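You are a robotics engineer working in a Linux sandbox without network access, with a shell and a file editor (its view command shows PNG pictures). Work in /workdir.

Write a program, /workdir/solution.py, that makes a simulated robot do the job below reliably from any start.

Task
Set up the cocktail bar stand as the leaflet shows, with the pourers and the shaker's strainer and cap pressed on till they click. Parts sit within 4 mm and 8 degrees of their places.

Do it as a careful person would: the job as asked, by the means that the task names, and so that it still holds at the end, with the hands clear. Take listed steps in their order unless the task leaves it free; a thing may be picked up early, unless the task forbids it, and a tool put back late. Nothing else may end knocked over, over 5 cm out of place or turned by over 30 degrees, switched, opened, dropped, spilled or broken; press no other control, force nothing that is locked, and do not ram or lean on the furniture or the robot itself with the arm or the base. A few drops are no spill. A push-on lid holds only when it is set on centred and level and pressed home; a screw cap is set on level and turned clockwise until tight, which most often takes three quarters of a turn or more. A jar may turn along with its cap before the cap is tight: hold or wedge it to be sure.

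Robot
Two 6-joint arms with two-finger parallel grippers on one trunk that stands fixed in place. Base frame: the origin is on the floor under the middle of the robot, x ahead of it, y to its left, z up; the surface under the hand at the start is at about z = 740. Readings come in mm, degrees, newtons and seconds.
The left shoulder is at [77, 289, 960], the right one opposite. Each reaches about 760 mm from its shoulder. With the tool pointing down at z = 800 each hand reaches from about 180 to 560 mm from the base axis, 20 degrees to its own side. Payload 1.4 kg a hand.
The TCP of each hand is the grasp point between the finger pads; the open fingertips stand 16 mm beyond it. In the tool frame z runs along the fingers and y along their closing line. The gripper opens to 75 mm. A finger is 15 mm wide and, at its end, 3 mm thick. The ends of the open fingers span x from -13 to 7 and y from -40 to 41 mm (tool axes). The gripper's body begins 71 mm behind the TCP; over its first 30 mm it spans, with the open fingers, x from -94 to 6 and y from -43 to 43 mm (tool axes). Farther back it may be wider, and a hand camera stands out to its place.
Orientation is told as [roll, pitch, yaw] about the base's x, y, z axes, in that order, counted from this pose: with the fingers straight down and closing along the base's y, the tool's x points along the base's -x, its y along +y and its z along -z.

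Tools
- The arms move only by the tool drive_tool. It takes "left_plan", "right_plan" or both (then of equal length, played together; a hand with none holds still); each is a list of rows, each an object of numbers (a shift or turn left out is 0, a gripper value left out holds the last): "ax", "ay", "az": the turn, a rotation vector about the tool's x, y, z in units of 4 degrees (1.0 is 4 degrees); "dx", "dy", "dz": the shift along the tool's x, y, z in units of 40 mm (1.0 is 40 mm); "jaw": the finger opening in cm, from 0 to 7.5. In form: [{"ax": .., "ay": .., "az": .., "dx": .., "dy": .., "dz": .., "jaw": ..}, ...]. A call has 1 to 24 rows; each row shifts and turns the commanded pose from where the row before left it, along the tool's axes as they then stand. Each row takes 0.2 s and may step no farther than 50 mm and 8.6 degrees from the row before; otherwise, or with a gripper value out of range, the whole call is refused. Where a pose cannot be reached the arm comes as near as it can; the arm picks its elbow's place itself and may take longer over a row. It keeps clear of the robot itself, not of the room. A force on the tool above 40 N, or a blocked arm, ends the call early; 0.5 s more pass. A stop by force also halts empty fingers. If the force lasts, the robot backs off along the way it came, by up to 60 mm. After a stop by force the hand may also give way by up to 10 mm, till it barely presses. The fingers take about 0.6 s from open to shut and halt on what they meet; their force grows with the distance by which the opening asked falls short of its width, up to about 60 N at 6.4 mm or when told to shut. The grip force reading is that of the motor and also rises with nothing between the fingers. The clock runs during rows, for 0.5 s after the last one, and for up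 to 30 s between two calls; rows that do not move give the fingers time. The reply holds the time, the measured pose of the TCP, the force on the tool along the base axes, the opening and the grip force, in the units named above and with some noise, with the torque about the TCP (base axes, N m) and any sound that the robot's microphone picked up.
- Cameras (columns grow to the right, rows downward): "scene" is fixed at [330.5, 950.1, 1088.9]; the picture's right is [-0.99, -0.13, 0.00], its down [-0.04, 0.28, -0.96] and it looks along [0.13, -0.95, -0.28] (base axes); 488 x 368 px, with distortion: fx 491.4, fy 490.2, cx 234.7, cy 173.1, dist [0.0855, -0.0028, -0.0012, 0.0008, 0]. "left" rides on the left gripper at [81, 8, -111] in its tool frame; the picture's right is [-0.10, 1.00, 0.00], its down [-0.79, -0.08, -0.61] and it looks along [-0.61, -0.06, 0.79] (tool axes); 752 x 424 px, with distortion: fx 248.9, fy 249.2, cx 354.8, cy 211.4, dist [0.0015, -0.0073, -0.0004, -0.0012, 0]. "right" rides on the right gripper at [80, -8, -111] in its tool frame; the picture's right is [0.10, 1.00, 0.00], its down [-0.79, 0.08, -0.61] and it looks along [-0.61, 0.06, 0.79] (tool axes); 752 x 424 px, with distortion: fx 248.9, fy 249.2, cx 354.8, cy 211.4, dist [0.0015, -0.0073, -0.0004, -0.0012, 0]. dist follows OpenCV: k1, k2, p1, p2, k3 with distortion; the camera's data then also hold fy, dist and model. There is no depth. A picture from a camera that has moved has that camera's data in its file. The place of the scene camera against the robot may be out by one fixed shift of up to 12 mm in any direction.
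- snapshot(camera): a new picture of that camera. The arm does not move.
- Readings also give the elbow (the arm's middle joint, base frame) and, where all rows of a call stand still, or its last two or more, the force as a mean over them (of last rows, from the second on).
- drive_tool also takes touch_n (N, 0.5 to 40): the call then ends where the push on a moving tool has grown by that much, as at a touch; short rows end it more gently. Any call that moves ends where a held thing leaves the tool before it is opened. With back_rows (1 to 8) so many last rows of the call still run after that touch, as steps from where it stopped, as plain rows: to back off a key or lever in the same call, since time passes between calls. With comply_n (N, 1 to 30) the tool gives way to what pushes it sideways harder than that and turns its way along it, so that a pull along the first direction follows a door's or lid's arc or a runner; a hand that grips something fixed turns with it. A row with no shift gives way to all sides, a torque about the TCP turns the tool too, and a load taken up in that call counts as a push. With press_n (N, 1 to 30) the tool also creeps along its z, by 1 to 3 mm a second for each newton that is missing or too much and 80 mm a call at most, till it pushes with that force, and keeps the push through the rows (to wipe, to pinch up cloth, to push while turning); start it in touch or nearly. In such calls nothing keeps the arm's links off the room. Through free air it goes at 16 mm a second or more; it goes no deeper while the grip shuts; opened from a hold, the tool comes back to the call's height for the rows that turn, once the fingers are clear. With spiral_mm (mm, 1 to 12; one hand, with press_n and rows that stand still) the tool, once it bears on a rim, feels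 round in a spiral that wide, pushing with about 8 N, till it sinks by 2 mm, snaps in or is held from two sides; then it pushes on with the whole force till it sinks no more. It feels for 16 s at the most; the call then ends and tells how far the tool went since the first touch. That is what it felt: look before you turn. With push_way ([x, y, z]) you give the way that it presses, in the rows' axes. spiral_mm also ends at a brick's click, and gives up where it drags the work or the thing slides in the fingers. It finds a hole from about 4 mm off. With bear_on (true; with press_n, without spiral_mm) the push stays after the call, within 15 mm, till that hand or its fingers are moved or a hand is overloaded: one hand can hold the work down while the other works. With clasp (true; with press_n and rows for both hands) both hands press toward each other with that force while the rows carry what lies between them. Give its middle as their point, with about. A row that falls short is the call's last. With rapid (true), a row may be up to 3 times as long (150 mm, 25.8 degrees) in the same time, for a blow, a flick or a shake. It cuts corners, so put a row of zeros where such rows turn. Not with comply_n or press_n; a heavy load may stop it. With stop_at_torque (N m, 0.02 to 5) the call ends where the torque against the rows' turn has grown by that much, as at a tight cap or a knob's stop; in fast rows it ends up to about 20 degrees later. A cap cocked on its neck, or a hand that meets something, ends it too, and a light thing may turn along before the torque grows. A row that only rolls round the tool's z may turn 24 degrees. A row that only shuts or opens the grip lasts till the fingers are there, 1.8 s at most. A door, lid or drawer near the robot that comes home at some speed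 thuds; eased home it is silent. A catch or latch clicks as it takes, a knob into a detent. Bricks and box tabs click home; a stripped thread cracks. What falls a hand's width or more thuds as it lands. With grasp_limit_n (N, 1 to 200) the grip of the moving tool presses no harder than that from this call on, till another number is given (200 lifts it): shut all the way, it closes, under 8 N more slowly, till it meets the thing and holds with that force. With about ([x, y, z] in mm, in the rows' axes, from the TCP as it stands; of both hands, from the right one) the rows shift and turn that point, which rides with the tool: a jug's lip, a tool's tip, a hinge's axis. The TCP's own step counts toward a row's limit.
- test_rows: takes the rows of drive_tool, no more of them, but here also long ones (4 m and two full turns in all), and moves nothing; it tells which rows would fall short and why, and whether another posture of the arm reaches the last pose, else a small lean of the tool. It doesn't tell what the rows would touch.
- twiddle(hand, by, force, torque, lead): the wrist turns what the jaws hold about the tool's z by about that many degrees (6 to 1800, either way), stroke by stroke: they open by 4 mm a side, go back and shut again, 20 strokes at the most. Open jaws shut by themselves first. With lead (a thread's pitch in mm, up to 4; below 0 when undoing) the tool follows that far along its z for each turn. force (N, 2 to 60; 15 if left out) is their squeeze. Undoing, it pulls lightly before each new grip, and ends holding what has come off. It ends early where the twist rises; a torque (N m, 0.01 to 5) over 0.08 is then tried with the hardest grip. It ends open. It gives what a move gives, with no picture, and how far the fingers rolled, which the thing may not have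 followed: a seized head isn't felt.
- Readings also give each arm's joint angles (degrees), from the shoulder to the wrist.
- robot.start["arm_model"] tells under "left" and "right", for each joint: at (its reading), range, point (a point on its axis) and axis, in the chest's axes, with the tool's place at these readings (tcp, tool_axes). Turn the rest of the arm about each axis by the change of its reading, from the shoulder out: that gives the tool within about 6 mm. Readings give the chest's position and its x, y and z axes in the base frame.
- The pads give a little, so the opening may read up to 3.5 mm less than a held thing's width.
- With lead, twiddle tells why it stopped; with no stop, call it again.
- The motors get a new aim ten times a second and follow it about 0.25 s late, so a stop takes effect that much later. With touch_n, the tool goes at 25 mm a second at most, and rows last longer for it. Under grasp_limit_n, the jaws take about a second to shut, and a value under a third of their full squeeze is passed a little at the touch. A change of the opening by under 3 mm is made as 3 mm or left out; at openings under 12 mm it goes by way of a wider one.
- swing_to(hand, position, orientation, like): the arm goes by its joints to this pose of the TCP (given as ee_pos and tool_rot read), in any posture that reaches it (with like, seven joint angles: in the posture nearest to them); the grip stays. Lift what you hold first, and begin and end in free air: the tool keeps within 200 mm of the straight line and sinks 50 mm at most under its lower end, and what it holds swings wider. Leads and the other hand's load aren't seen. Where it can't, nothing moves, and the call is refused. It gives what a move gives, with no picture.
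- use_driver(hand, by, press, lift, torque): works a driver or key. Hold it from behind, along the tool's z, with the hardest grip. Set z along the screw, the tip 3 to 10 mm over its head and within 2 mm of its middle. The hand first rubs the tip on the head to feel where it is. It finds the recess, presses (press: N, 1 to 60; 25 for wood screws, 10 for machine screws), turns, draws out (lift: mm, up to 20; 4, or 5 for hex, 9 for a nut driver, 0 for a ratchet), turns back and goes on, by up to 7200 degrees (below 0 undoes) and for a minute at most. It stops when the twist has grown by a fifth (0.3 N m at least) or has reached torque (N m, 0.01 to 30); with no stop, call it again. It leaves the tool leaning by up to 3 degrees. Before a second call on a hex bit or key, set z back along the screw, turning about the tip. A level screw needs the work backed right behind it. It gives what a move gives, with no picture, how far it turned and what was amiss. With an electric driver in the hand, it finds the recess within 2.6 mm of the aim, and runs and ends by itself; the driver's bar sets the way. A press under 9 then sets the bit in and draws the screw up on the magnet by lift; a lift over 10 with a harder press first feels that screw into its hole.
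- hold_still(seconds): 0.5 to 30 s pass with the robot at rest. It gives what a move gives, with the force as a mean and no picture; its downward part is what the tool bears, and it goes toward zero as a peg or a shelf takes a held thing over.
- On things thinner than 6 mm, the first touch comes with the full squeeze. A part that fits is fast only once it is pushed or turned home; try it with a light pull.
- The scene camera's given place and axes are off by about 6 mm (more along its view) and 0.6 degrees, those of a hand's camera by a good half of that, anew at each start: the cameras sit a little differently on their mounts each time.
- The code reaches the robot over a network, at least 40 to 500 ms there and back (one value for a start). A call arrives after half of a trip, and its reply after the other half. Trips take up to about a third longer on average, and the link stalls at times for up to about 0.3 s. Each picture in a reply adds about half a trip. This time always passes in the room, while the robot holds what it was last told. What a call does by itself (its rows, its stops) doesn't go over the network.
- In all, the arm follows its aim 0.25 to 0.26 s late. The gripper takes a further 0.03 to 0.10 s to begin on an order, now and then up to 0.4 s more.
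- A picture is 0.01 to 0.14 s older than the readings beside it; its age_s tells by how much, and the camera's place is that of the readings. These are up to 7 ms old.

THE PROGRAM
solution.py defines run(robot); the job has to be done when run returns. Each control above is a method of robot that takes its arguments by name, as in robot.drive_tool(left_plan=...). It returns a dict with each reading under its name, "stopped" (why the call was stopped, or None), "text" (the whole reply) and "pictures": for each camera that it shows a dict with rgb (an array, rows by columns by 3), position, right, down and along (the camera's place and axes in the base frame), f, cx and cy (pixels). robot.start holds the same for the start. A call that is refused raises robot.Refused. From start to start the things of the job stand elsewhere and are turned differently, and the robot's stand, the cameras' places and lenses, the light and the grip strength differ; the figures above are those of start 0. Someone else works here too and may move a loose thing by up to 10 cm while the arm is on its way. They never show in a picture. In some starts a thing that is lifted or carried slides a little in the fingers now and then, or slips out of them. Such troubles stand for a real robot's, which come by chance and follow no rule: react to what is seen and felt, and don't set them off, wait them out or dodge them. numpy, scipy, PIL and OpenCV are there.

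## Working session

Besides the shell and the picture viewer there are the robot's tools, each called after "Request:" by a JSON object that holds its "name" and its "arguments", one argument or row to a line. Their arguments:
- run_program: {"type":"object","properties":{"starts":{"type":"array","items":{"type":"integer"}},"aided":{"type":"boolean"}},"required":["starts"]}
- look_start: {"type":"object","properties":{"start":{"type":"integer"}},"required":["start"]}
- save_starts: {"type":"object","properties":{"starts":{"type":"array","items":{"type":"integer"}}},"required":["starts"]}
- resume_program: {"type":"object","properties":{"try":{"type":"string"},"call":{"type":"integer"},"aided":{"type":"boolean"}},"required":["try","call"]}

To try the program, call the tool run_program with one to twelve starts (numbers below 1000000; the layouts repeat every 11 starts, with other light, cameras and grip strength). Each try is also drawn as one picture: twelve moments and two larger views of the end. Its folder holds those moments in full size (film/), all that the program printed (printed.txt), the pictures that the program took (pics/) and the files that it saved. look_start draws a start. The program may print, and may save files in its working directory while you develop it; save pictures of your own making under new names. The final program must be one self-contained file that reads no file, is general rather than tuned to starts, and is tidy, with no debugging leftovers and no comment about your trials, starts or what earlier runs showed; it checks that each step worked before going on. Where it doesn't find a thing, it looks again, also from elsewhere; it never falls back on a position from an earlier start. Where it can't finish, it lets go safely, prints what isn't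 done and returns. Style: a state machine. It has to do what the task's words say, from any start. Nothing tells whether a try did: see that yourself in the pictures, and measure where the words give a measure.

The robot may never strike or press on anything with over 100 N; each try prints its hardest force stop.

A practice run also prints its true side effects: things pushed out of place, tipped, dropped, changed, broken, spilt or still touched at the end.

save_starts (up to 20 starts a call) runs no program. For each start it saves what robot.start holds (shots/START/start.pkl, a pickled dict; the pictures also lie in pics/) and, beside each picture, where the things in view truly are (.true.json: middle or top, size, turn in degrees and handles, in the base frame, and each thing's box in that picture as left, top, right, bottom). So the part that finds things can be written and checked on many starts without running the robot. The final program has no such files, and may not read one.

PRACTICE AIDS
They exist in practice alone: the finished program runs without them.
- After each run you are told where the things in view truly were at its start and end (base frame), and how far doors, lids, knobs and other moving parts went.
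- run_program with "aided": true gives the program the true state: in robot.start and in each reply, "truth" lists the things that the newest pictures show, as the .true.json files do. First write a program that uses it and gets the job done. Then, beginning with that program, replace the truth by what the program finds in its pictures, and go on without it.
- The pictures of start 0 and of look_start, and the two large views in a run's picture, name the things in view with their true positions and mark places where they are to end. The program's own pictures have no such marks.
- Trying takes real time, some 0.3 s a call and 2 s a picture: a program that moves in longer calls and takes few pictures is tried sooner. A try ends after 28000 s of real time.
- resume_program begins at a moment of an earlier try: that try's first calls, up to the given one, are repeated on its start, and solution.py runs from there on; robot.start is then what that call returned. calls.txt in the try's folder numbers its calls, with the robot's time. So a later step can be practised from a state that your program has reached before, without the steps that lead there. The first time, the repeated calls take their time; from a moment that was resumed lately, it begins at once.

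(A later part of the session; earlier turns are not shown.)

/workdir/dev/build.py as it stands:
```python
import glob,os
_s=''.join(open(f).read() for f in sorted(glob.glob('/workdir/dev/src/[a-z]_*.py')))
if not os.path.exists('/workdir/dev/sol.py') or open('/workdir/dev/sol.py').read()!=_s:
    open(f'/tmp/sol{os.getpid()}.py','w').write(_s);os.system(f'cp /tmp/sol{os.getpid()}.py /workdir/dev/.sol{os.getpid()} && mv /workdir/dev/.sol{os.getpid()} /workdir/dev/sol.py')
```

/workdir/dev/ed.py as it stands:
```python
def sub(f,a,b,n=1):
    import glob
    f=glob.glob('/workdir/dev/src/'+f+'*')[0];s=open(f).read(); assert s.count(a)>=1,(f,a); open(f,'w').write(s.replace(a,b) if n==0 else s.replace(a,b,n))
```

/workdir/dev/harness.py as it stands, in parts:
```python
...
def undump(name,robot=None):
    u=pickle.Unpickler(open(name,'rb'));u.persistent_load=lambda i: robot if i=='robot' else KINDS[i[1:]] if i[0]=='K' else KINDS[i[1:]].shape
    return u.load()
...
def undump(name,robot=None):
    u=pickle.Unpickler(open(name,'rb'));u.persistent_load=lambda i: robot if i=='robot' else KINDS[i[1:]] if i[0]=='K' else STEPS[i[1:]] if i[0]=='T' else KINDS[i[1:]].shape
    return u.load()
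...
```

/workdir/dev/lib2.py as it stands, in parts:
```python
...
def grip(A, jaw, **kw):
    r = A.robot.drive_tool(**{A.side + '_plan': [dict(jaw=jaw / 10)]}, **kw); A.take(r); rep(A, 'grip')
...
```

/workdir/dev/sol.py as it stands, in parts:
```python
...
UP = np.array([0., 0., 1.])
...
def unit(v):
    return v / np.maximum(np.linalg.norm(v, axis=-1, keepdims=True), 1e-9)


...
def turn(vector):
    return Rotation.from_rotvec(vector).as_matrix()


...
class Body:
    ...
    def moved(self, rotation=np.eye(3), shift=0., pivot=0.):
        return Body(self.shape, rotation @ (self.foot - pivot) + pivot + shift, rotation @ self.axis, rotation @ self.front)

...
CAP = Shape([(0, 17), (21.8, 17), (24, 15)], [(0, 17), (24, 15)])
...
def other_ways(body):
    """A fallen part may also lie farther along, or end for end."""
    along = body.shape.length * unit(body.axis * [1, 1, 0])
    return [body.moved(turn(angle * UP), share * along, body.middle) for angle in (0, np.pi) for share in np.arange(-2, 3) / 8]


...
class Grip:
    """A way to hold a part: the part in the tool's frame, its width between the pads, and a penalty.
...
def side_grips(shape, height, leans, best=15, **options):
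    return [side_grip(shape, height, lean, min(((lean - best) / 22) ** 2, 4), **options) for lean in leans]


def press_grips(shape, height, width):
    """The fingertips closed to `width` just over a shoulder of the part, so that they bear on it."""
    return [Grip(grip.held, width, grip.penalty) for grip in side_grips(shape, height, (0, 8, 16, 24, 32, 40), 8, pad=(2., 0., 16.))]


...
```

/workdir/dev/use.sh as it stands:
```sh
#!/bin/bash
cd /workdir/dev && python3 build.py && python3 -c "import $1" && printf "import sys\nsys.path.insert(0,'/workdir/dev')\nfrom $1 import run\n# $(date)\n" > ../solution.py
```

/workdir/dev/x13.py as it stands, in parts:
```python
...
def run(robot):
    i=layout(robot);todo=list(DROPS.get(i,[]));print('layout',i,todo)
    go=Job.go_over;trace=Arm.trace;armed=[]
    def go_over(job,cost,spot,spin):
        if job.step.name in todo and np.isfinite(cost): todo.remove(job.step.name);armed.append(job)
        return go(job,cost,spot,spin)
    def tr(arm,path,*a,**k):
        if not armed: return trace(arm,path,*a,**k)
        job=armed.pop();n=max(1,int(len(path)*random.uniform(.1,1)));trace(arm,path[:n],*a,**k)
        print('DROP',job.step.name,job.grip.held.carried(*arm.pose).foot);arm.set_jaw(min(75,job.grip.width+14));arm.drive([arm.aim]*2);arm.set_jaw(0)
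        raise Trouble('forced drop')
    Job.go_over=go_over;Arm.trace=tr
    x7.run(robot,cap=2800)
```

```bash
cd /workdir/runs; f=045_start130/printed.txt; n=$(grep -n "^cap cost" $f | head -1 | cut -d: -f1); sed -n "$n,+75p" $f | grep -v "lag \|sight \|in hand\|follow stand\|    stand\|  rim" | cut -c1-130 | head -60; echo; f=045_start117/printed.txt; n=$(grep -n "TROUBLE cap" $f | head -1 | cut -d: -f1); sed -n "$((n-14)),$((n+30))p" $f | grep -v "lag \|sight \|in hand\|follow stand\|    stand\|  rim" | cut -c1-130
```

```text
cap cost 8.0 left axis [-0.6 -0.  -0.8] at [ 364.8 -218.6  750.9]
[676 1241s] approach
[686 1262s] grasp
  at grip [-0.7 -0.9 -1.6] [-0.3  0.5 -0.1]
  closed 34.2 34.0
[693 1274s] lift
   held [ 0.5 -0.2 -2.6] [ 0.1  0.4 -0.1] 
[695 1275s] carry
  put cost 6.6 [532.5 -17.6 882.1] [0. 0. 1.]
[697 1281s] insert
   held [-0.4 -0.   0.5] [ 0.   0.3 -0. ] 
  touch way 1 [ 1.4 -0.2 -7.9]
   held [ 0.5 -0.2 -0.2] [ 0.1  1.7 -0.2] 
    foot [  0.3   0.1 -11.9] [4.3, -3.4, 3.0]
[709 1302s] lower
   held [-0.7 -0.1 -0. ] [ 0.1 -2.3 -0.1] 
    foot [ -0.1  -0.4 -11.3] [2.8, -1.7, 3.4]
[711 1304s] release
[714 1308s] inspect
[715 1308s] choose
[715 1308s] plan_press
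  regrip cost 5.5 right axis [-0.6 -0.  -0.8]
[715 1308s] approach
[719 1320s] grasp
  at grip [-1.7 -1.  -0. ] [-0.1  0.5  0.2]
  closed 0.0 0
[729 1332s] press
  press 8 [-5.6 -1.2 -0.7] 7
  press 12 [-6.1 -1.  -1.4] 7
  press 16 [-5.8 -1.8 -1.3] 8
  press 20 [-6.6 -0.3 -1.3] 7
  press 24 [-6.3 -0.9 -1.1] 7
  press 28 [-6.8 -1.1 -1.5] 8
   ! call 736 drive_tool {'stopped': 'stopped in row 7 (right hand): the arm was blocked (hand on something outside); the commande
TROUBLE cap: stopped in row 7 (right hand): the arm was blocked (hand on something outside); the commanded pose is now the measure
[737 1347s] recover
[737 1347s] release
[740 1350s] inspect
[741 1350s] choose
[741 1350s] plan_press
  regrip cost 5.5 right axis [-0.6 -0.  -0.8]
[741 1350s] approach
[743 1352s] grasp
  at grip [-1.5 -0.8 -0.3] [-0.4  0.2 -0. ]
  closed 0.0 0
[751 1360s] press
  press 8 [-5.5 -2.2 -0.4] 5
  press 12 [-6.2 -3.3 -1.3] 8
  press 16 [-6.  -4.1 -1.7] 9
  press 20 [-5.8 -4.  -1.5] 9
  press 24 [-4.9 -5.2 -1.4] 9
  press 28 [-5.9 -4.  -1.3] 8
   ! call 758 drive_tool {'stopped': 'stopped in row 7 (right hand): the arm was blocked (hand on something outside); the commande
TROUBLE cap: stopped in row 7 (right hand): the arm was blocked (hand on something outside); the commanded pose is now the measure

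[625 1108s] inspect
[626 1108s] choose
[626 1108s] plan_press
  regrip cost 5.0 right axis [-0.5 -0.  -0.8]
[626 1108s] approach
[628 1109s] grasp
  at grip [-1.9 -1.2  0.3] [-0.6  0.4  0.1]
  closed 0.0 0
[635 1117s] press
  press 8 [-6.9  0.6 -1.5] 7
  press 12 [-11.3   5.   -3.8] 8
  press 16 [-13.1   7.6  -3.9] 7
TROUBLE cap: the fingers slide on the part
[638 1122s] recover
[638 1122s] release
[641 1125s] inspect
[642 1125s] choose
[642 1125s] plan_press
  regrip cost 5.0 right axis [-0.5 -0.  -0.8]
[642 1125s] approach
[645 1127s] grasp
  at grip [ 0.6  2.4 -0.1] [ 0.3  0.1 -0. ]
  closed 0.0 0
[656 1141s] press
  press 8 [-2.6 -0.3  0.1] 6
   ! call 658 drive_tool {'heard': 'snap'}
  press 12 [-3.2  1.8 -1.4] 7
[658 1144s] release
[661 1147s] inspect
[662 1147s] choose
[662 1147s] plan
jigger cost 6.1 left axis [-0.6 -0.  -0.8] at [314.7 365.9 764.9]
[662 1147s] approach
[668 1159s] grasp
  at grip [ 0.6  1.1 -1.1] [0.1 0.3 0.1]
  closed 40.3 42.0
```

```bash
cd /workdir/dev; cat > t19.py <<'E'
import glob,re,numpy as np
for kind in ('cap','strainer'):
  print(kind)
  for run in sorted(glob.glob('/workdir/runs/04[3-5]_*')):
    P=open(run+'/printed.txt').read().split('\n');cur=None;out=[]
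    for i,l in enumerate(P):
        m=re.match(r'(\S.*?) cost ',l)
        if m: cur=m.group(1)
        if cur==kind and l.endswith('] press'):
            pr=[];j=i+1
            while not P[j].startswith('[') : pr.append(P[j]);j+=1
            V=[re.match(r'  press (\d+) \[(.*?)\]',x) for x in pr];V=[(int(v.group(1)),np.array(v.group(2).split(),float)) for v in V if v]
            k=max(q for q in range(i) if 'regrip cost' in P[q] or 'put cost' in P[q]);side=P[k].split()[3][0]+P[k].split('[')[1][:4]
            sg=[x for x in P[k:i] if x.startswith('    sight')];sg=sg[0].split('[')[1].split(']')[0].split()[:2] if sg and '[' in sg[0] else ''
            ok=not any('TROUBLE' in x for x in pr)
            if V: out.append(f"{side} s({','.join(sg)}) {V[0][1][0]:.0f},{V[0][1][1]:.0f}->{V[-1][1][0]:.0f},{V[-1][1][1]:.0f} {V[-1][0]}N {'ok' if ok else 'FAIL'}")
    print(' ',run[14:],' | '.join(out))
E
./py t19.py
```

```text
cap
  043_start13 
  043_start14 r-0.4 s(0.3,0.3) 1,-1->1,-0 16N ok
  043_start20 
  043_start27 l-0.6 s(-3.2,2.2) -6,-1->-6,1 16N ok
  043_start29 
  043_start32 r-0.6 s(1.4,-0.5) -1,-1->-1,-2 16N ok
  044_start110 r-0.4 s(-1.5,-2.) -3,-1->-6,-0 32N ok
  044_start111 r-0.4 s(-2.8,-1.5) -4,-1->-5,-1 16N ok
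  044_start112 r-0.5 s(-2.9,-1.2) -4,-1->-4,-1 20N ok
  044_start113 r-0.4 s(-2.3,-0.4) -1,-2->-2,-0 16N ok
  044_start114 l-0.5 s(-2.1,2.1) -4,-0->-4,0 24N ok
  044_start115 l-0.6 s(-2.,1.9) -5,2->-6,2 20N ok
  044_start116 r-0.5 s(-3.2,-1.7) -3,-3->-5,-3 32N FAIL | r-0.5 s(-3.,-1.3) -3,-1->-4,-2 20N ok
  044_start117 r-0.5 s(-3.4,-0.8) -4,-1->-5,1 24N ok
  044_start118 r-0.6 s(-3.7,-0.6) -5,-1->-8,-3 28N FAIL | r-0.6 s(-3.,-0.6) -3,0->-4,-1 20N ok
  044_start119 r-0.6 s(-2.1,-1.6) -1,-2->-2,-2 12N ok
  044_start120 r-0.6 s(-2.7,-0.4) -4,-0->-4,-0 24N FAIL | r-0.6 s(-3.4,-0.8) -4,-2->-4,-2 16N ok
  045_start117 r-0.5 s(-3.6,-1.8) -7,1->-13,8 16N FAIL | r-0.5 s(-1.8,-2.1) -3,-0->-3,2 12N ok
  045_start125 l-0.5 s(-2.,1.7) -2,2->-3,1 16N ok
  045_start127 r-0.5 s(-3.8,-1.1) -7,-1->-7,-1 20N ok
  045_start129 r-0.6 s(-3.9,-1.5) -4,-2->-4,-1 16N ok
  045_start130 r-0.6 s(-3.,-1.4) -6,-1->-7,-1 28N FAIL | r-0.6 s(-2.9,-2.) -6,-2->-6,-4 28N FAIL | r-0.6 s(-2.4,-0.9) -3,1->-3,2 16N ok
strainer
  043_start13 
  043_start14 r-0.4 s(-1.2,0.5) -0,2->-0,2 8N ok
  043_start20 
  043_start27 l-0.5 s(0.1,1.1) 0,1->-0,1 16N ok
  043_start29 
  043_start32 r-0.6 s(-1.6,0.7) -3,0->-4,2 16N ok
  044_start110 r-0.4 s(-0.9,0.6) -1,2->-1,2 16N ok
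  044_start111 r-0.4 s(-2.3,-0.7) -2,2->-3,0 16N ok
  044_start112 r-0.4 s(-1.6,0.3) -1,1->-2,2 20N ok
  044_start113 r-0.4 s(0.5,1.2) 1,2->1,2 20N ok
  044_start114 l-0.5 s(0.4,0.8) 2,2->2,2 8N ok
  044_start115 l-0.5 s(0.6,0.4) 0,-2->0,-2 8N ok
  044_start116 r-0.5 s(-1.3,0.2) -1,0->-0,-1 16N ok
  044_start117 r-0.5 s(-1.5,-0.6) -1,-1->-1,0 16N ok
  044_start118 r-0.5 s(-0.4,0.2) -1,2->-1,2 20N ok
  044_start119 r-0.6 s(-1.3,-0.4) -1,0->-2,-0 12N ok
  044_start120 r-0.6 s(-2.,1.3) -2,2->-3,2 20N ok
  045_start117 r-0.5 s(-1.,-1.) -1,-2->1,-4 20N ok
  045_start125 l-0.5 s(-0.7,0.8) -1,1->-1,1 16N ok
  045_start127 r-0.5 s(-1.6,0.7) -1,-0->0,-1 20N ok
  045_start129 r-0.5 s(-1.3,-0.5) -1,1->-1,1 8N ok
  045_start130 r-0.6 s(-0.1,-1.4) -0,-0->0,-1 20N ok
```

```bash
cd /workdir/dev; cat > /tmp/e6.py <<'E'
from ed import sub
sub('k','''def press_grips(shape, height, width):
    """The fingertips closed to `width` just over a shoulder of the part, so that they bear on it."""
    return [Grip(grip.held, width, grip.penalty) for grip in side_grips(shape, height, (0, 8, 16, 24, 32, 40), 8, pad=(2., 0., 16.))]
''','''def press_grips(shape, height, width, x=2.):
    """The fingertips closed to `width` just over a shoulder of the part, so that they bear on it. The part's axis meets them at `x`."""
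    return [Grip(grip.held, width, grip.penalty) for grip in side_grips(shape, height, (0, 8, 16, 24, 32, 40), 8, pad=(x, 0., 16.))]
''')
sub('k','press_grips(CAP, 27, 0)','press_grips(CAP, 24, 0, 7.5)')
E
PYTHONPATH=. ./py /tmp/e6.py; python3 build.py; cat > /tmp/t.py <<'E'
from harness import *
D=undump('/tmp/d1.pkl')+undump('/tmp/d2.pkl')
for run,call,F,b,s,d in D:
    if s==0 or (d>16 and s>.4): print(run,call,len(F),b.middle,b.axis,round(d),s)
E
PYTHONPATH=. ./py /tmp/t.py; cd ../runs; f=045_start125/printed.txt; n=$(grep -n "TROUBLE green pourer" $f | head -1 | cut -d: -f1); sed -n "$((n-22)),$((n+42))p" $f | grep -v "lag \|sight \|in hand\|follow stand\|    stand\|  rim" | cut -c1-130
```

```text
[279 514s] choose
[279 514s] plan
green pourer cost 25.9 left axis [ 0.9 -0.  -0.5] at [381.2 -36.  749.8]
[279 514s] approach
[287 560s] grasp
  at grip [-0.3  0.5 -0.8] [ 0.2  0.4 -0.2]
  closed 18.5 19.6
[295 568s] lift
   held [2.4 0.  0.7] [0.1 0.  0.2] T[4, -3, 2] z[757.0, 777.0] tilt90 yaw-2.0
[297 569s] carry
  put cost 19.7 [481.7 209.7 839.5] [0. 0. 1.]
[300 585s] insert
   held [ 0.4  0.  -0.6] [ 0.  -0.   0.1] T[6, -3, -2] z[866.0, 911.0] tilt1 yaw89.0
TROUBLE green pourer: there is no room to work the part in
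[301 585s] recover
[301 585s] try_again
   held [0.1 0.1 0.1] [0.  0.4 0. ] T[6, -4, -2] z[889.0, 934.0] tilt2 yaw89.0
[304 588s] carry
  put cost 19.6 [481.7 209.7 839.5] [0. 0. 1.]
[306 616s] insert
   held [ 0.2 -0.  -0.3] [0.1 0.  0.2] T[6, -3, -3] z[865.0, 911.0] tilt1 yaw89.0
TROUBLE green pourer: there is no room to work the part in
[307 616s] recover
[307 616s] try_again
   held [-0.  -0.1  0.1] [ 0.1 -0.1  0.1] T[6, -4, -2] z[887.0, 933.0] tilt1 yaw89.0
[310 619s] put_away
  put cost 0.8 [256.3 600.  749.8] [-0.9 -0.5  0. ]
[317 656s] set_down
   held [-0.2 -0.2  0.6] [0.2 1.  0.3] T[10, 0, 1] z[754.0, 775.0] tilt90 yaw-63.0
  set down [-0.4 -4.  -0.5] [-0.9 -0.5  0. ]
[323 666s] release
[326 670s] inspect
[327 670s] choose
[327 670s] plan
green pourer cost 22.0 left axis [ 0.7 -0.  -0.7] at [233.1 590.7 749.4]
[327 670s] approach
[330 704s] grasp
  at grip [ 0.1  0.9 -0.4] [-0.7  0.3  0.2]
  closed 18.5 19.6
[340 715s] lift
   held [0.7 0.2 0.8] [ 0.1 -0.2  0.1] T[10, 2, 1] z[757.0, 786.0] tilt91 yaw121.0
[342 717s] carryTraceback (most recent call last):
  File "/tmp/t.py", line 1, in <module>
    from harness import *
  File "/workdir/dev/harness.py", line 3, in <module>
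    from sol import *
  File "/workdir/dev/sol.py", line 5, in <module>
    import cv2
ModuleNotFoundError: No module named 'cv2'
```

```bash
cd /workdir/dev; cat py; cp /tmp/t.py t20.py; ./py t20.py; cd ../runs; f=045_start125/printed.txt; n=$(grep -n "^green pourer cost 22.0" $f | head -1 | cut -d: -f1); sed -n "$((n+8)),$((n+70))p" $f | grep "cost\|TROUBLE\|foot \|touch\|press " | cut -c1-130 | head -14; grep -h "pourer cost\|put cost" 04[45]*/printed.txt | grep -A1 "pourer cost" | grep "put cost" | awk '$3>10{print $3, $4,$5,$6}' | tr '\n' ';'; grep -c "no room to work" 04[0345]*/printed.txt | grep -v ":0"
```

```text
#!/bin/bash
PYTHONPATH=/workdir/dev:$PYTHONPATH exec python3 "$@"
045_start117 817 3 [ 638.8 -256.5  770.5] [ 0.9 -0.1 -0.3] 12 0
045_start130 1001 3 [ 695.7 -165.4  757.9] [-0.9  0.3  0.2] 5 0
045_start130 1052 3 [509.8 104.2 777.1] [0.1 1.  0. ] 331 0.4207929450814213
045_start130 1105 3 [ 694.2 -160.3  758.9] [ 0.9 -0.3 -0.2] 9 0.0
  put cost 17.6 [481.7 209.7 839.5] [0. 0. 1.]
  touch way 1 [-3.3 -3.2  4.1]
    foot [-0.5  2.2 -6.5] [1.1, 0.0, 2.2]
    foot [ 0.6  0.  -6.7] [-2.5, 3.6, 4.5]
  regrip cost 2.7 left axis [-0.4 -0.  -0.9]
  press 8 [-0.3  1.   0.8] 5
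  press 12 [-0.2  1.2  0.7] 7
  press 16 [ 0.2  0.7 -0.4] 7
red pourer cost 41.0 left axis [ 1. -0. -0.] at [602.9 123.1 748.3]
  put cost 24.4 [260.7  13.  749.8] [0. 1. 0.]
TROUBLE red pourer: forced drop
27.4 [243. -27.5 749.8];26.8 [243. -27.5 749.8];18.9 [479.1 119. 839.5];12.0 [478.5 54.8 839.5];17.6 [477.9 -9.4 839.5];11.7 [ 346.8 -455.5;12.7 [539.4 71.5 839.5];12.8 [539.1 7.3 839.5];12.8 [538.7 -56.9 839.5];15.0 [494.8 119.6 839.5];11.9 [494.5 55.4 839.5];24.9 [ 337.7 -292.;13.9 [494.2 -8.8 839.5];15.3 [482.4 273.5 839.5];17.6 [482.3 209.3 839.5];24.7 [ 332.3 -113.7;14.7 [482.3 145.1 839.5];28.8 [ 388.2 -279.4;15.9 [530.1 265.1 839.5];24.2 [ 379.2 -313.;13.5 [529.7 200.9 839.5];25.7 [ 388.2 -315.4;11.3 [529.2 136.7 839.5];24.4 [303.3 10.7 749.8];13.7 [534.5 178.2 839.5];24.0 [323.3 110.7 749.8];13.2 [534.9 114. 839.5];24.1 [294.3 -42.9 749.8];15.4 [535.3 49.8 839.5];12.7 [534.3 173.1 839.5];16.2 [534.4 108.9 839.5];11.8 [ 393.5 -329.8;17.8 [532.7 218.7 839.5];24.3 [291.2 -21.9 749.8];15.6 [532.4 154.5 839.5];17.2 [532.1 90.3 839.5];12.1 [532.1 90.3 839.5];12.0 [533.9 225.2 839.5];15.6 [534. 161. 839.5];24.3 [ 304.2 -113.3;16.0 [534.2 96.8 839.5];23.7 [374.8 345. 749.8];14.0 [584.9 223.3 839.5];24.3 [352.8 116.1 749.8];14.8 [584.9 159.1 839.5];24.7 [ 374.8 -275.;15.5 [584.8 94.9 839.5];13.1 [534.5 172.8 839.5];15.3 [534.5 108.6 839.5];25.8 [ 378. -339.;13.2 [534.6 44.4 839.5];11.0 [481.7 273.9 839.5];19.7 [481.7 209.7 839.5];17.6 [481.7 209.7 839.5];24.4 [260.7 13. 749.8];18.8 [481.7 145.5 839.5];24.4 [302.6 10.4 749.8];16.4 [533.9 177.8 839.5];28.0 [284.6 -40.8 749.8];15.4 [534.3 113.6 839.5];18.2 [534.6 49.4 839.5];18.2 [533.3 219.2 839.5];25.0 [291.8 -21.4 749.8];21.0 [532.8 90.8 839.5];13.3 [533.8 225. 839.5];12.1 [534. 160.8 839.5];24.5 [302.1 77.7 749.8];14.8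 [534.2 96.6 839.5];040_start16/printed.txt:1
040_start21/printed.txt:2
040_start8/printed.txt:1
040_start9/printed.txt:1
043_start13/printed.txt:4
043_start14/printed.txt:4
043_start20/printed.txt:1
043_start29/printed.txt:2
043_start32/printed.txt:1
044_start114/printed.txt:1
044_start118/printed.txt:1
045_start125/printed.txt:2
```

```bash
cd /workdir/dev; cat > /tmp/e7.py <<'E'
from ed import sub
sub('e','''    """A fallen part may also lie farther along, or end for end."""
    along = body.shape.length * unit(body.axis * [1, 1, 0])
    return [body.moved(turn(angle * UP), share * along, body.middle) for angle in (0, np.pi) for share in np.arange(-2, 3) / 8]
''','''    """A fallen part may also lie farther along, or end for end; a slim one also with its other end propped up."""
    along = body.shape.length * unit(body.axis * [1, 1, 0])
    flips = [0 * UP, UP] + [unit(np.cross(UP, along))] * (body.shape.length > 8 * body.shape.radius)
    return [body.moved(turn(np.pi * flip), share * along, body.middle) for flip in flips for share in np.arange(-2, 3) / 8]
''')
E
./py /tmp/e7.py; python3 build.py; sed -e "s/^DROPS=.*/DROPS={9:['stirrer'],2:['stirrer','pick 2']}/" -e "s/x7.run(robot,cap=2800)/x7.run(robot,only=('tin','strainer','cap','stirrer','muddler','pick 1','pick 2'),cap=1400)/" x13.py > x14.py; ./use.sh x14; timeout 280 ./py mock.py 036_start3 65 3 0.004 > /tmp/mock.log 2>&1; grep "TROUBLE\|CRASH\|Not done\|set up\|setbacks\|Error" /tmp/mock.log | cut -c1-160 | tail; tail -5 /tmp/mock.log | cut -c1-200
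```

```text
(no output)
```

Request:
{"name": "run_program", "arguments": {
  "starts": [139,141,142,134],
  "aided": true
}}

```text
start 139: the program ran to its end; ended at 1021 s after 604 calls; force stops 0; side effects: none; picture: runs/046_start139/film.png
truly, at the start (base frame, mm): orange bitters bottle middle [357.0, -38.0, 787.0], turned 77.0 degrees; green bitters bottle middle [454.0, 409.0, 787.0], turned -166.0 degrees; red bitters bottle middle [493.0, 290.0, 787.0], turned 93.0 degrees; olive pick middle [579.0, -303.0, 789.0], turned -95.0 degrees; olive pick middle [575.0, -347.0, 789.0], turned -95.0 degrees; olive pick middle [646.0, -156.0, 789.0], turned -95.0 degrees; olive pick middle [639.0, -201.0, 789.0], turned -95.0 degrees; steel stirrer middle [638.0, -264.0, 819.0], turned -95.0 degrees; wooden muddler middle [630.0, -330.0, 815.0], turned -95.0 degrees; olive jar middle [300.0, 66.0, 774.0], turned -106.0 degrees; steel jigger middle [316.0, 365.0, 765.0], turned -80.0 degrees; shaker tin middle [638.0, 0.0, 790.0], turned -155.0 degrees; brass pourer middle [380.0, -357.0, 750.0], turned -73.0 degrees; brass pourer middle [657.0, -378.0, 750.0], turned 39.0 degrees; brass pourer middle [463.0, -415.0, 750.0], turned 110.0 degrees; shaker strainer middle [366.0, -191.0, 762.0], turned 172.0 degrees
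truly, at the end (base frame, mm): orange bitters bottle middle [357.0, -38.0, 787.0], turned 77.0 degrees; green bitters bottle middle [454.0, 409.0, 787.0], turned -166.0 degrees; red bitters bottle middle [493.0, 290.0, 787.0], turned 93.0 degrees; olive pick middle [461.0, 188.0, 791.0], turned -41.0 degrees; olive pick middle [462.0, 154.0, 791.0], turned -54.0 degrees; olive pick middle [646.0, -156.0, 789.0], turned -95.0 degrees; olive pick middle [639.0, -201.0, 789.0], turned -95.0 degrees; steel stirrer middle [463.0, -25.0, 819.0], turned -63.0 degrees; wooden muddler middle [539.0, -10.0, 819.0], turned -100.0 degrees; olive jar middle [300.0, 66.0, 774.0], turned -106.0 degrees; steel jigger middle [316.0, 365.0, 765.0], turned -80.0 degrees; shaker tin middle [534.0, -70.0, 808.0], turned -154.0 degrees; brass pourer middle [380.0, -357.0, 750.0], turned -73.0 degrees; brass pourer middle [657.0, -378.0, 750.0], turned 39.0 degrees; brass pourer middle [463.0, -415.0, 750.0], turned 110.0 degrees; shaker strainer middle [534.0, -70.0, 871.0], turned 164.0 degrees
 pourer': 9, 'jigger': 9, 'jar': 9, 'stirrer': 1, 'pick 3': 9, 'pick 4': 9} calls 604 clock 1020.8
.....................................................................................................................................................................................................................................................................................................................................................................................................................................................................................................................................................................................................................................................................................................................................................................................................................................................................................................................................................................................................................................................................................................................................................................................................................................................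...........................................................................................................................................................................................................................................................................................................................................................................................................................................................................................................................................................................................................................................................................................................................................................................................................................................................................................................................................................................................................................................................................................................................................................................................................................................

start 141: the program ran to its end; ended at 1792 s after 1415 calls; force stops 0; side effects: bar pick1 is still touched; picture: runs/046_start141/film.png
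truly, at the start (base frame, mm): orange bitters bottle middle [453.0, 463.0, 787.0], turned 104.0 degrees; green bitters bottle middle [372.0, 318.0, 787.0], turned -135.0 degrees; red bitters bottle middle [335.0, 91.0, 787.0], turned -91.0 degrees; olive pick middle [587.0, -285.0, 789.0], turned -89.0 degrees; olive pick middle [588.0, -329.0, 789.0], turned -89.0 degrees; olive pick middle [639.0, -132.0, 789.0], turned -89.0 degrees; olive pick middle [637.0, -177.0, 789.0], turned -89.0 degrees; steel stirrer middle [642.0, -239.0, 819.0], turned -89.0 degrees; wooden muddler middle [641.0, -306.0, 815.0], turned -89.0 degrees; olive jar middle [327.0, 443.0, 774.0], turned 16.0 degrees; steel jigger middle [487.0, 373.0, 765.0], turned -8.0 degrees; shaker tin middle [458.0, -116.0, 790.0], turned -97.0 degrees; brass pourer middle [394.0, -21.0, 750.0], turned 161.0 degrees; brass pourer middle [368.0, -77.0, 750.0], turned 84.0 degrees; brass pourer middle [608.0, -51.0, 750.0], turned 121.0 degrees; shaker strainer middle [285.0, -243.0, 762.0], turned 9.0 degrees
truly, at the end (base frame, mm): orange bitters bottle middle [453.0, 463.0, 787.0], turned 104.0 degrees; green bitters bottle middle [372.0, 318.0, 787.0], turned -135.0 degrees; red bitters bottle middle [335.0, 91.0, 787.0], turned -91.0 degrees; olive pick middle [450.0, 234.0, 816.0], turned -26.0 degrees; olive pick middle [638.0, -132.0, 789.0], turned -89.0 degrees; olive pick middle [637.0, -177.0, 789.0], turned -89.0 degrees; steel stirrer middle [397.0, -100.0, 746.0], turned -21.0 degrees; wooden muddler middle [537.0, 40.0, 819.0], turned -57.0 degrees; olive jar middle [327.0, 443.0, 774.0], turned 16.0 degrees; steel jigger middle [487.0, 373.0, 765.0], turned -8.0 degrees; shaker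 tin middle [533.0, -20.0, 808.0], turned -116.0 degrees; brass pourer middle [372.0, -45.0, 750.0], turned 55.0 degrees; brass pourer middle [368.0, -77.0, 750.0], turned -5.0 degrees; brass pourer middle [608.0, -51.0, 750.0], turned 121.0 degrees; shaker strainer middle [533.0, -20.0, 871.0], turned 51.0 degrees; shaker cap middle [533.0, -20.0, 893.0], turned 163.0 degrees
ar': 9, 'stirrer': 9, 'muddler': 1, 'pick 1': 4, 'pick 3': 9, 'pick 4': 9} calls 1415 clock 1792.0
.................................................................................................................................................................................................................................................................................................................................................................................................................................................................................................................................................................................................................................................................................................................................................................................................................................................................................................................................................................................................................................................................................................................................................................................................................................................................................................................................................................................................................................................................................................................................................................................................................................................................................................................................................................................................................................................................................................................................................................................................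...............................................................................................................................................................................................................................................................................................................................................................................................................................................................................................

start 142: the program ran to its end; ended at 1435 s after 842 calls; force stops 0; side effects: none; picture: runs/046_start142/film.png
truly, at the start (base frame, mm): orange bitters bottle middle [367.0, 387.0, 787.0], turned -39.0 degrees; green bitters bottle middle [438.0, 485.0, 787.0], turned -44.0 degrees; red bitters bottle middle [378.0, 200.0, 787.0], turned 178.0 degrees; olive pick middle [562.0, -281.0, 789.0], turned -94.0 degrees; olive pick middle [559.0, -325.0, 789.0], turned -94.0 degrees; olive pick middle [626.0, -133.0, 789.0], turned -94.0 degrees; olive pick middle [620.0, -178.0, 789.0], turned -94.0 degrees; steel stirrer middle [620.0, -240.0, 819.0], turned -94.0 degrees; wooden muddler middle [613.0, -307.0, 815.0], turned -94.0 degrees; olive jar middle [533.0, 385.0, 774.0], turned -87.0 degrees; steel jigger middle [612.0, 431.0, 765.0], turned -168.0 degrees; shaker tin middle [409.0, -2.0, 790.0], turned 15.0 degrees; brass pourer middle [408.0, 54.0, 750.0], turned -3.0 degrees; brass pourer middle [651.0, -17.0, 750.0], turned 2.0 degrees; brass pourer middle [702.0, -257.0, 750.0], turned 174.0 degrees; shaker strainer middle [381.0, -124.0, 762.0], turned -33.0 degrees
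truly, at the end (base frame, mm): orange bitters bottle middle [367.0, 387.0, 787.0], turned -39.0 degrees; green bitters bottle middle [438.0, 485.0, 787.0], turned -44.0 degrees; red bitters bottle middle [378.0, 200.0, 787.0], turned 178.0 degrees; olive pick middle [512.0, 202.0, 791.0], turned -53.0 degrees; olive pick middle [512.0, 237.0, 791.0], turned -53.0 degrees; olive pick middle [626.0, -133.0, 789.0], turned -94.0 degrees; olive pick middle [620.0, -178.0, 789.0], turned -94.0 degrees; steel stirrer middle [513.0, 25.0, 819.0], turned -63.0 degrees; wooden muddler middle [400.0, -137.0, 752.0], turned -165.0 degrees; olive jar middle [533.0, 385.0, 774.0], turned -87.0 degrees; steel jigger middle [612.0, 431.0, 765.0], turned -168.0 degrees; shaker tin middle [584.0, -21.0, 808.0], turned -12.0 degrees; brass pourer middle [408.0, 54.0, 750.0], turned -3.0 degrees; brass pourer middle [651.0, -17.0, 750.0], turned 2.0 degrees; brass pourer middle [702.0, -257.0, 750.0], turned 174.0 degrees; shaker strainer middle [584.0, -21.0, 871.0], turned -53.0 degrees
'jigger': 9, 'jar': 9, 'muddler': 9, 'pick 1': 1, 'pick 3': 9, 'pick 4': 9} calls 842 clock 1434.5
.........................................................................................................................................................................................................................................................................................................................................................................................................................................................................................................................................................................................................................................................................................................................................................................................................................................................................................................................................................................................................................................................................................................................................................................................................................................................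.......................................................................................................................................................................................................................................................................................................................................................................................................................................................................................................................................................................................................................................................................................................................................................................................................................................................................................................................................................................................................................................................................................................................................................................................................................................

start 134: the program ran to its end; ended at 1074 s after 640 calls; force stops 0; side effects: none; picture: runs/046_start134/film.png
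truly, at the start (base frame, mm): orange bitters bottle middle [666.0, 161.0, 787.0], turned -50.0 degrees; green bitters bottle middle [360.0, 241.0, 787.0], turned 96.0 degrees; red bitters bottle middle [492.0, 320.0, 787.0], turned -82.0 degrees; olive pick middle [518.0, -436.0, 789.0], turned -93.0 degrees; olive pick middle [515.0, -480.0, 789.0], turned -93.0 degrees; olive pick middle [580.0, -287.0, 789.0], turned -93.0 degrees; olive pick middle [575.0, -332.0, 789.0], turned -93.0 degrees; steel stirrer middle [575.0, -394.0, 819.0], turned -93.0 degrees; wooden muddler middle [570.0, -461.0, 815.0], turned -93.0 degrees; olive jar middle [287.0, 53.0, 774.0], turned 136.0 degrees; steel jigger middle [614.0, 237.0, 765.0], turned 87.0 degrees; shaker tin middle [717.0, -386.0, 790.0], turned 153.0 degrees; brass pourer middle [344.0, -106.0, 750.0], turned 7.0 degrees; brass pourer middle [608.0, -44.0, 750.0], turned -24.0 degrees; brass pourer middle [460.0, -450.0, 750.0], turned -95.0 degrees; shaker strainer middle [288.0, -212.0, 762.0], turned 37.0 degrees
truly, at the end (base frame, mm): orange bitters bottle middle [666.0, 161.0, 787.0], turned -50.0 degrees; green bitters bottle middle [360.0, 241.0, 787.0], turned 96.0 degrees; red bitters bottle middle [492.0, 320.0, 787.0], turned -82.0 degrees; olive pick middle [459.0, 88.0, 791.0], turned -52.0 degrees; olive pick middle [496.0, -492.0, 769.0], turned -81.0 degrees; olive pick middle [462.0, 54.0, 791.0], turned -51.0 degrees; olive pick middle [575.0, -332.0, 789.0], turned -93.0 degrees; steel stirrer middle [534.0, -94.0, 775.0], turned -63.0 degrees; wooden muddler middle [539.0, -110.0, 819.0], turned -99.0 degrees; olive jar middle [287.0, 53.0, 774.0], turned 136.0 degrees; steel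 jigger middle [614.0, 237.0, 765.0], turned 87.0 degrees; shaker tin middle [534.0, -170.0, 808.0], turned -167.0 degrees; brass pourer middle [344.0, -106.0, 750.0], turned 7.0 degrees; brass pourer middle [361.0, 148.0, 750.0], turned -60.0 degrees; brass pourer middle [460.0, -450.0, 750.0], turned -95.0 degrees; shaker strainer middle [534.0, -170.0, 871.0], turned -22.0 degrees
ar': 9, 'stirrer': 10, 'muddler': 1, 'pick 2': 2, 'pick 3': 9, 'pick 4': 9} calls 640 clock 1074.0
..........................................................................................................................................................................................................................................................................................................................................................................................................................................................................................................................................................................................................................................................................................................................................................................................................................................................................................................................................................................................................................................................................................................................................................................................................................................................................................................................................................................................................................................................................................................................................................................................................................................................................................................................................................................................................................................................................................................................................................................................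......................................................................................................................................................................................................................................................................................................................................................................................................................................................................................................
```

```bash
cd /workdir; ls runs | tail -8; for s in 139 141 142 134; do echo == $s; wc -l runs/046_start$s/printed.txt; grep -n "TROUBLE\|CRASH" runs/046_start$s/printed.txt | cut -c1-200 | head -40; done
```

```text
045_start125
045_start127
045_start129
045_start130
046_start134
046_start139
046_start141
046_start142
== 139
412 runs/046_start139/printed.txt
169:TROUBLE stirrer: the part is not where it was
== 141
832 runs/046_start141/printed.txt
186:TROUBLE stirrer: forced drop
192:CRASH Traceback (most recent call last):
214:TROUBLE stirrer: the part was not found
219:CRASH Traceback (most recent call last):
241:TROUBLE stirrer: the part was not found
246:CRASH Traceback (most recent call last):
417:TROUBLE pick 1: the part is lost
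422:CRASH Traceback (most recent call last):
659:TROUBLE pick 1: the part does not go in
812:TROUBLE pick 1: the part does not go in
== 142
581 runs/046_start142/printed.txt
253:TROUBLE muddler: stopped in row 6 (left hand): the held thing left the tool; the commanded pose is now the measured one
259:CRASH Traceback (most recent call last):
281:TROUBLE muddler: the part was not found
286:CRASH Traceback (most recent call last):
308:TROUBLE muddler: the part was not found
313:CRASH Traceback (most recent call last):
== 134
487 runs/046_start134/printed.txt
211:TROUBLE stirrer: forced drop
217:TROUBLE stirrer: the part is lost
222:CRASH Traceback (most recent call last):
244:TROUBLE stirrer: the part was not found
249:CRASH Traceback (most recent call last):
271:TROUBLE stirrer: the part was not found
276:CRASH Traceback (most recent call last):
409:TROUBLE pick 2: forced drop
415:CRASH Traceback (most recent call last):
```

```bash
cd /workdir/dev; wc -l src/*.py; cat src/k_job.py
```

```text
   118 src/a_kin.py
   290 src/b_shapes.py
   174 src/c_view.py
   164 src/d_calib.py
   264 src/e_find.py
   263 src/f_move.py
    68 src/g_room.py
   202 src/h_plan.py
   269 src/i_world.py
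   142 src/j_handle.py
   156 src/k_job.py
   510 src/l_machine.py
  2620 total


# ---------------------------------------------------------------- the job

def side_grips(shape, height, leans, best=15, **options):
    return [side_grip(shape, height, lean, min(((lean - best) / 22) ** 2, 4), **options) for lean in leans]


def press_grips(shape, height, width, x=2.):
    """The fingertips closed to `width` just over a shoulder of the part, so that they bear on it. The part's axis meets them at `x`."""
    return [Grip(grip.held, width, grip.penalty) for grip in side_grips(shape, height, (0, 8, 16, 24, 32, 40), 8, pad=(x, 0., 16.))]


LOW_PAD = (-1., 0., 10.)
LEANS = (-20, -10, 0, 10, 20, 30, 40, 47)
GRIP_HEIGHTS = {BOTTLE: 42, JAR: 42, TIN: 84, JIGGER: 46, STRAINER: 40, CAP: 14, MUDDLER: 129, STIRRER: 141, PICK: 80}
GRIPS = {BOTTLE: side_grips(BOTTLE, 42, LEANS),
         JAR: side_grips(JAR, 42, LEANS),
         TIN: side_grips(TIN, 84, (*LEANS, 53)),
         JIGGER: side_grips(JIGGER, 46, LEANS),
         STRAINER: side_grips(STRAINER, 40, LEANS, pad=LOW_PAD),
         CAP: side_grips(CAP, 14, LEANS, pad=LOW_PAD),
         MUDDLER: side_grips(MUDDLER, 129, (*LEANS, 35)),
         STIRRER: side_grips(STIRRER, 141, (0, 10, 20, 26, 32)) + side_grips(STIRRER, 72, (62, 68), pad=(-1., 0., 4.)),
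         PICK: side_grips(PICK, 80, LEANS[2:], spare=7),
         POURER: side_grips(POURER, 19, (62, 70, 78), best=66, pad=(-3., 0., 10.), spare=8)
         + side_grips(POURER, 17.2, (90, 105, 120, 135), best=100, pad=LOW_PAD, spare=8)
         + side_grips(POURER, 17.2, (-90, -75, -60, -45), best=-80, pad=LOW_PAD, spare=8)
         + [end_grip(POURER, sign, 20) for sign in (1, -1)]}
FALLEN_GRIPS = {shape: side_grips(shape, height, (54, 61, 68), best=54, pad=LOW_PAD) for shape, height in GRIP_HEIGHTS.items()}
FALLEN_GRIPS[STIRRER] += side_grips(STIRRER, 72, (61, 68), best=64, pad=(-1., 0., 11.5))
# For a part that stays in its seat, to press it home or to turn it.
SEATED_GRIPS = {**GRIPS, POURER: press_grips(POURER, 32.5, 5), STRAINER: press_grips(STRAINER, 34, 28), CAP: press_grips(CAP, 24, 0, 7.5)}


def usual_grips(part):
    return GRIPS[part.kind.shape] + FALLEN_GRIPS.get(part.kind.shape, []) * part.body.lies


def nearest_pose(grip, body, axes):
    """Of the poses that hold `body` by this grip, the one that is turned least from `axes`."""
    spin = body.axes.T @ axes @ grip.held.axes
    return grip.poses(body, turn(np.arctan2(spin[1, 0] - spin[0, 1], spin[0, 0] + spin[1, 1]) * UP))


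class Entry:
    """How a foot gets past a rim: it is set down tilted and `short` of the middle, drawn on to `drag`, and righted.

    It is drawn with `pull` newtons and pushed down with `push`. Later tries aim off by multiples of `stride`.
    The part is in once it has sunk by the share `enough` of the socket's depth.
    """

    def __init__(self, tilt, short, drag, pull, push, stride, enough=.5):
        self.tilt, self.short, self.drag, self.pull, self.push, self.stride = np.radians(tilt), short, drag, pull, push, stride
        self.enough = enough

    def path(self, held, axes, mouth, way):
        """The tool's poses from the touch on the rim onward, and the foot's force in each."""
        rows = np.cumsum([0, 5, 3 + int(self.tilt / .05), 2])
        keys = [(-self.short, 0, self.tilt, 0, .3), (self.drag, -1, self.tilt, 1, .3), (self.drag, -4, 0, .6, 1), (0, -6, 0, 0, 1)]
        ahead, height, tilt, pull, push = (np.interp(np.arange(rows[-1] + 1), rows, key)[:, None] for key in np.array(keys).T)
        axes = turn(tilt * np.cross(UP, way)) @ axes
        return mouth + ahead * way + height * UP - axes @ held.foot, axes, pull * self.pull * way - push * self.push * UP


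WELL, COVER = Entry(8, 3, 6, 1.2, 4, 3), Entry(8, -3, -6, -.6, 3, 3)
CORK, PIN = Entry(20, 3, 3.5, .4, 2.5, 3.5, .36), Entry(0, 0, 0, 0, 1, 1.5)


class Step:
    """One part to seat: in a hole of the stand, or on the part of an earlier step. `depth` is how far it sinks."""

    def __init__(self, name, kind, entry, depth, base=None):
        self.name, self.kind, self.entry, self.depth, self.base = name, KINDS[kind], entry, depth, base


STEPS = {step.name: step for step in (
    *(Step(colour, colour, WELL, 14) for colour in ('orange', 'green', 'red')),
    *(Step(f'{colour} pourer', 'pourer', CORK, 11.5, colour) for colour in ('orange', 'green', 'red')),
    Step('tin', 'tin', WELL, 12), Step('strainer', 'strainer', COVER, 9, 'tin'), Step('cap', 'cap', COVER, 11.5, 'strainer'),
    Step('jigger', 'jigger', WELL, 10), Step('jar', 'jar', WELL, 12),
    Step('stirrer', 'stirrer', PIN, 27), Step('muddler', 'muddler', WELL, 22),
    *(Step(hole, 'pick', PIN, 26) for hole in PICK_HOLES))}


def stack_on(name):
    """The names of a step and of those whose parts ride on its part."""
    return [name] + [above for step in STEPS.values() if step.base == name for above in stack_on(step.name)]


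def seat_of(world, step):
    if step.base:
        rim = (world.seated(step.base) or seat_of(world, STEPS[step.base])).body
    elif step.entry is PIN:
        inner = STAND_HOLES[step.name][2]
        outer = inner + COLLAR_WIDTH
        rim = Body(Shape([(0, outer), (COLLAR_HEIGHT, outer)], [(COLLAR_HEIGHT, outer), (COLLAR_HEIGHT, inner)]),
                   world.stand.hole(step.name))
    else:
        rim = None
    mouth = rim.at(rim.shape.length) if rim else world.stand.hole(step.name)
    return Spot(Body(step.kind.shape, mouth - step.depth * UP, UP, -world.stand.axes[:, 0]), step.depth, rim)


def table_spots(world, part, upright, lying):
    """Places on the bare table, near the arms and away from its edges, where a part can be put down."""
    kind, solids = part.kind, world.solids(part)
    x, y, _ = world.stand.origin
    cells = world.free_cells(((x - 205, x + 20), (y - 440, y + 441)), 20) * [1, 1, 0]
    room = np.min([solid.distance(cells + (TABLE + 15) * UP) for solid in solids], axis=0) - kind.shape.radius
    reach = np.array([norm((cells - arm_base(side))[:, :2]) for side in SIGN])
    poses = [kind.resting(False, TABLE)] * upright + [kind.resting(True, TABLE, yaw) for yaw in np.arange(12 * lying) * np.pi / 6]
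    bodies = []
    for off in (np.abs(reach[0] - 330), np.abs(reach[1] - 330), reach.max(0) - 330):
        worth = np.minimum(room, 90) - .4 * off - 1000 * (room < 30)
        for _ in range(2):
            cell = cells[worth.argmax()]
            worth -= 100 * (norm(cells - cell) < 90)
            bodies += [pose.moved(shift=cell) for pose in poses]
    return [Spot(body) for body in bodies if min(solid.distance(body.balls()[:, :3]).min() for solid in solids) > 15]


def routes(world, step, part, staged):
    """The direct way of a part to its seat, or the ways that may put it down in between for a new grip."""
    shape, solids = part.kind.shape, world.obstacles(part)
    grips, spots = usual_grips(part), [seat_of(world, step)]
    if staged:
        spots += table_spots(world, part, shape.stands, part.body.lies)
        grips += fetching_grips(world.arms, part, solids)
        if shape is PICK:
            spots += [seat_of(world, STEPS[hole]) for hole in PICK_HOLES if hole != step.name and not world.seated(hole)]
    return Route(world.arms, grips, spots, solids)


def pick_cost(world, part, solids):
    """The cost of the easiest way to take a part from among these solids."""
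    return min(least_cost(world.arms, grip, part, solids) for grip in usual_grips(part) + fetching_grips(world.arms, part, solids))


def walled_in(world, part):
    """Whether the parts that go on the stand before this one will make it much harder to pick up."""
    if world.stand.distance(part.body.middle) > 170:
        return False
    earlier = itertools.takewhile(lambda step: step.kind is not part.kind, STEPS.values())
    now = world.obstacles(part)
    later = now + [seat_of(world, step).body for step in earlier]
    return pick_cost(world, part, later) > pick_cost(world, part, now) + 4


def in_the_way(world, part):
    """The loose parts that make this one much harder to pick up, and that can be stood elsewhere."""
    solids = world.obstacles(part)
    cost = pick_cost(world, part, solids)
    return [other for other in world.parts
            if other is not part and not other.seat and other.kind.shape.stands and other.body.distance(part.body.middle) < 130
            and pick_cost(world, part, [solid for solid in solids if solid is not other.body]) < cost - 15]
```

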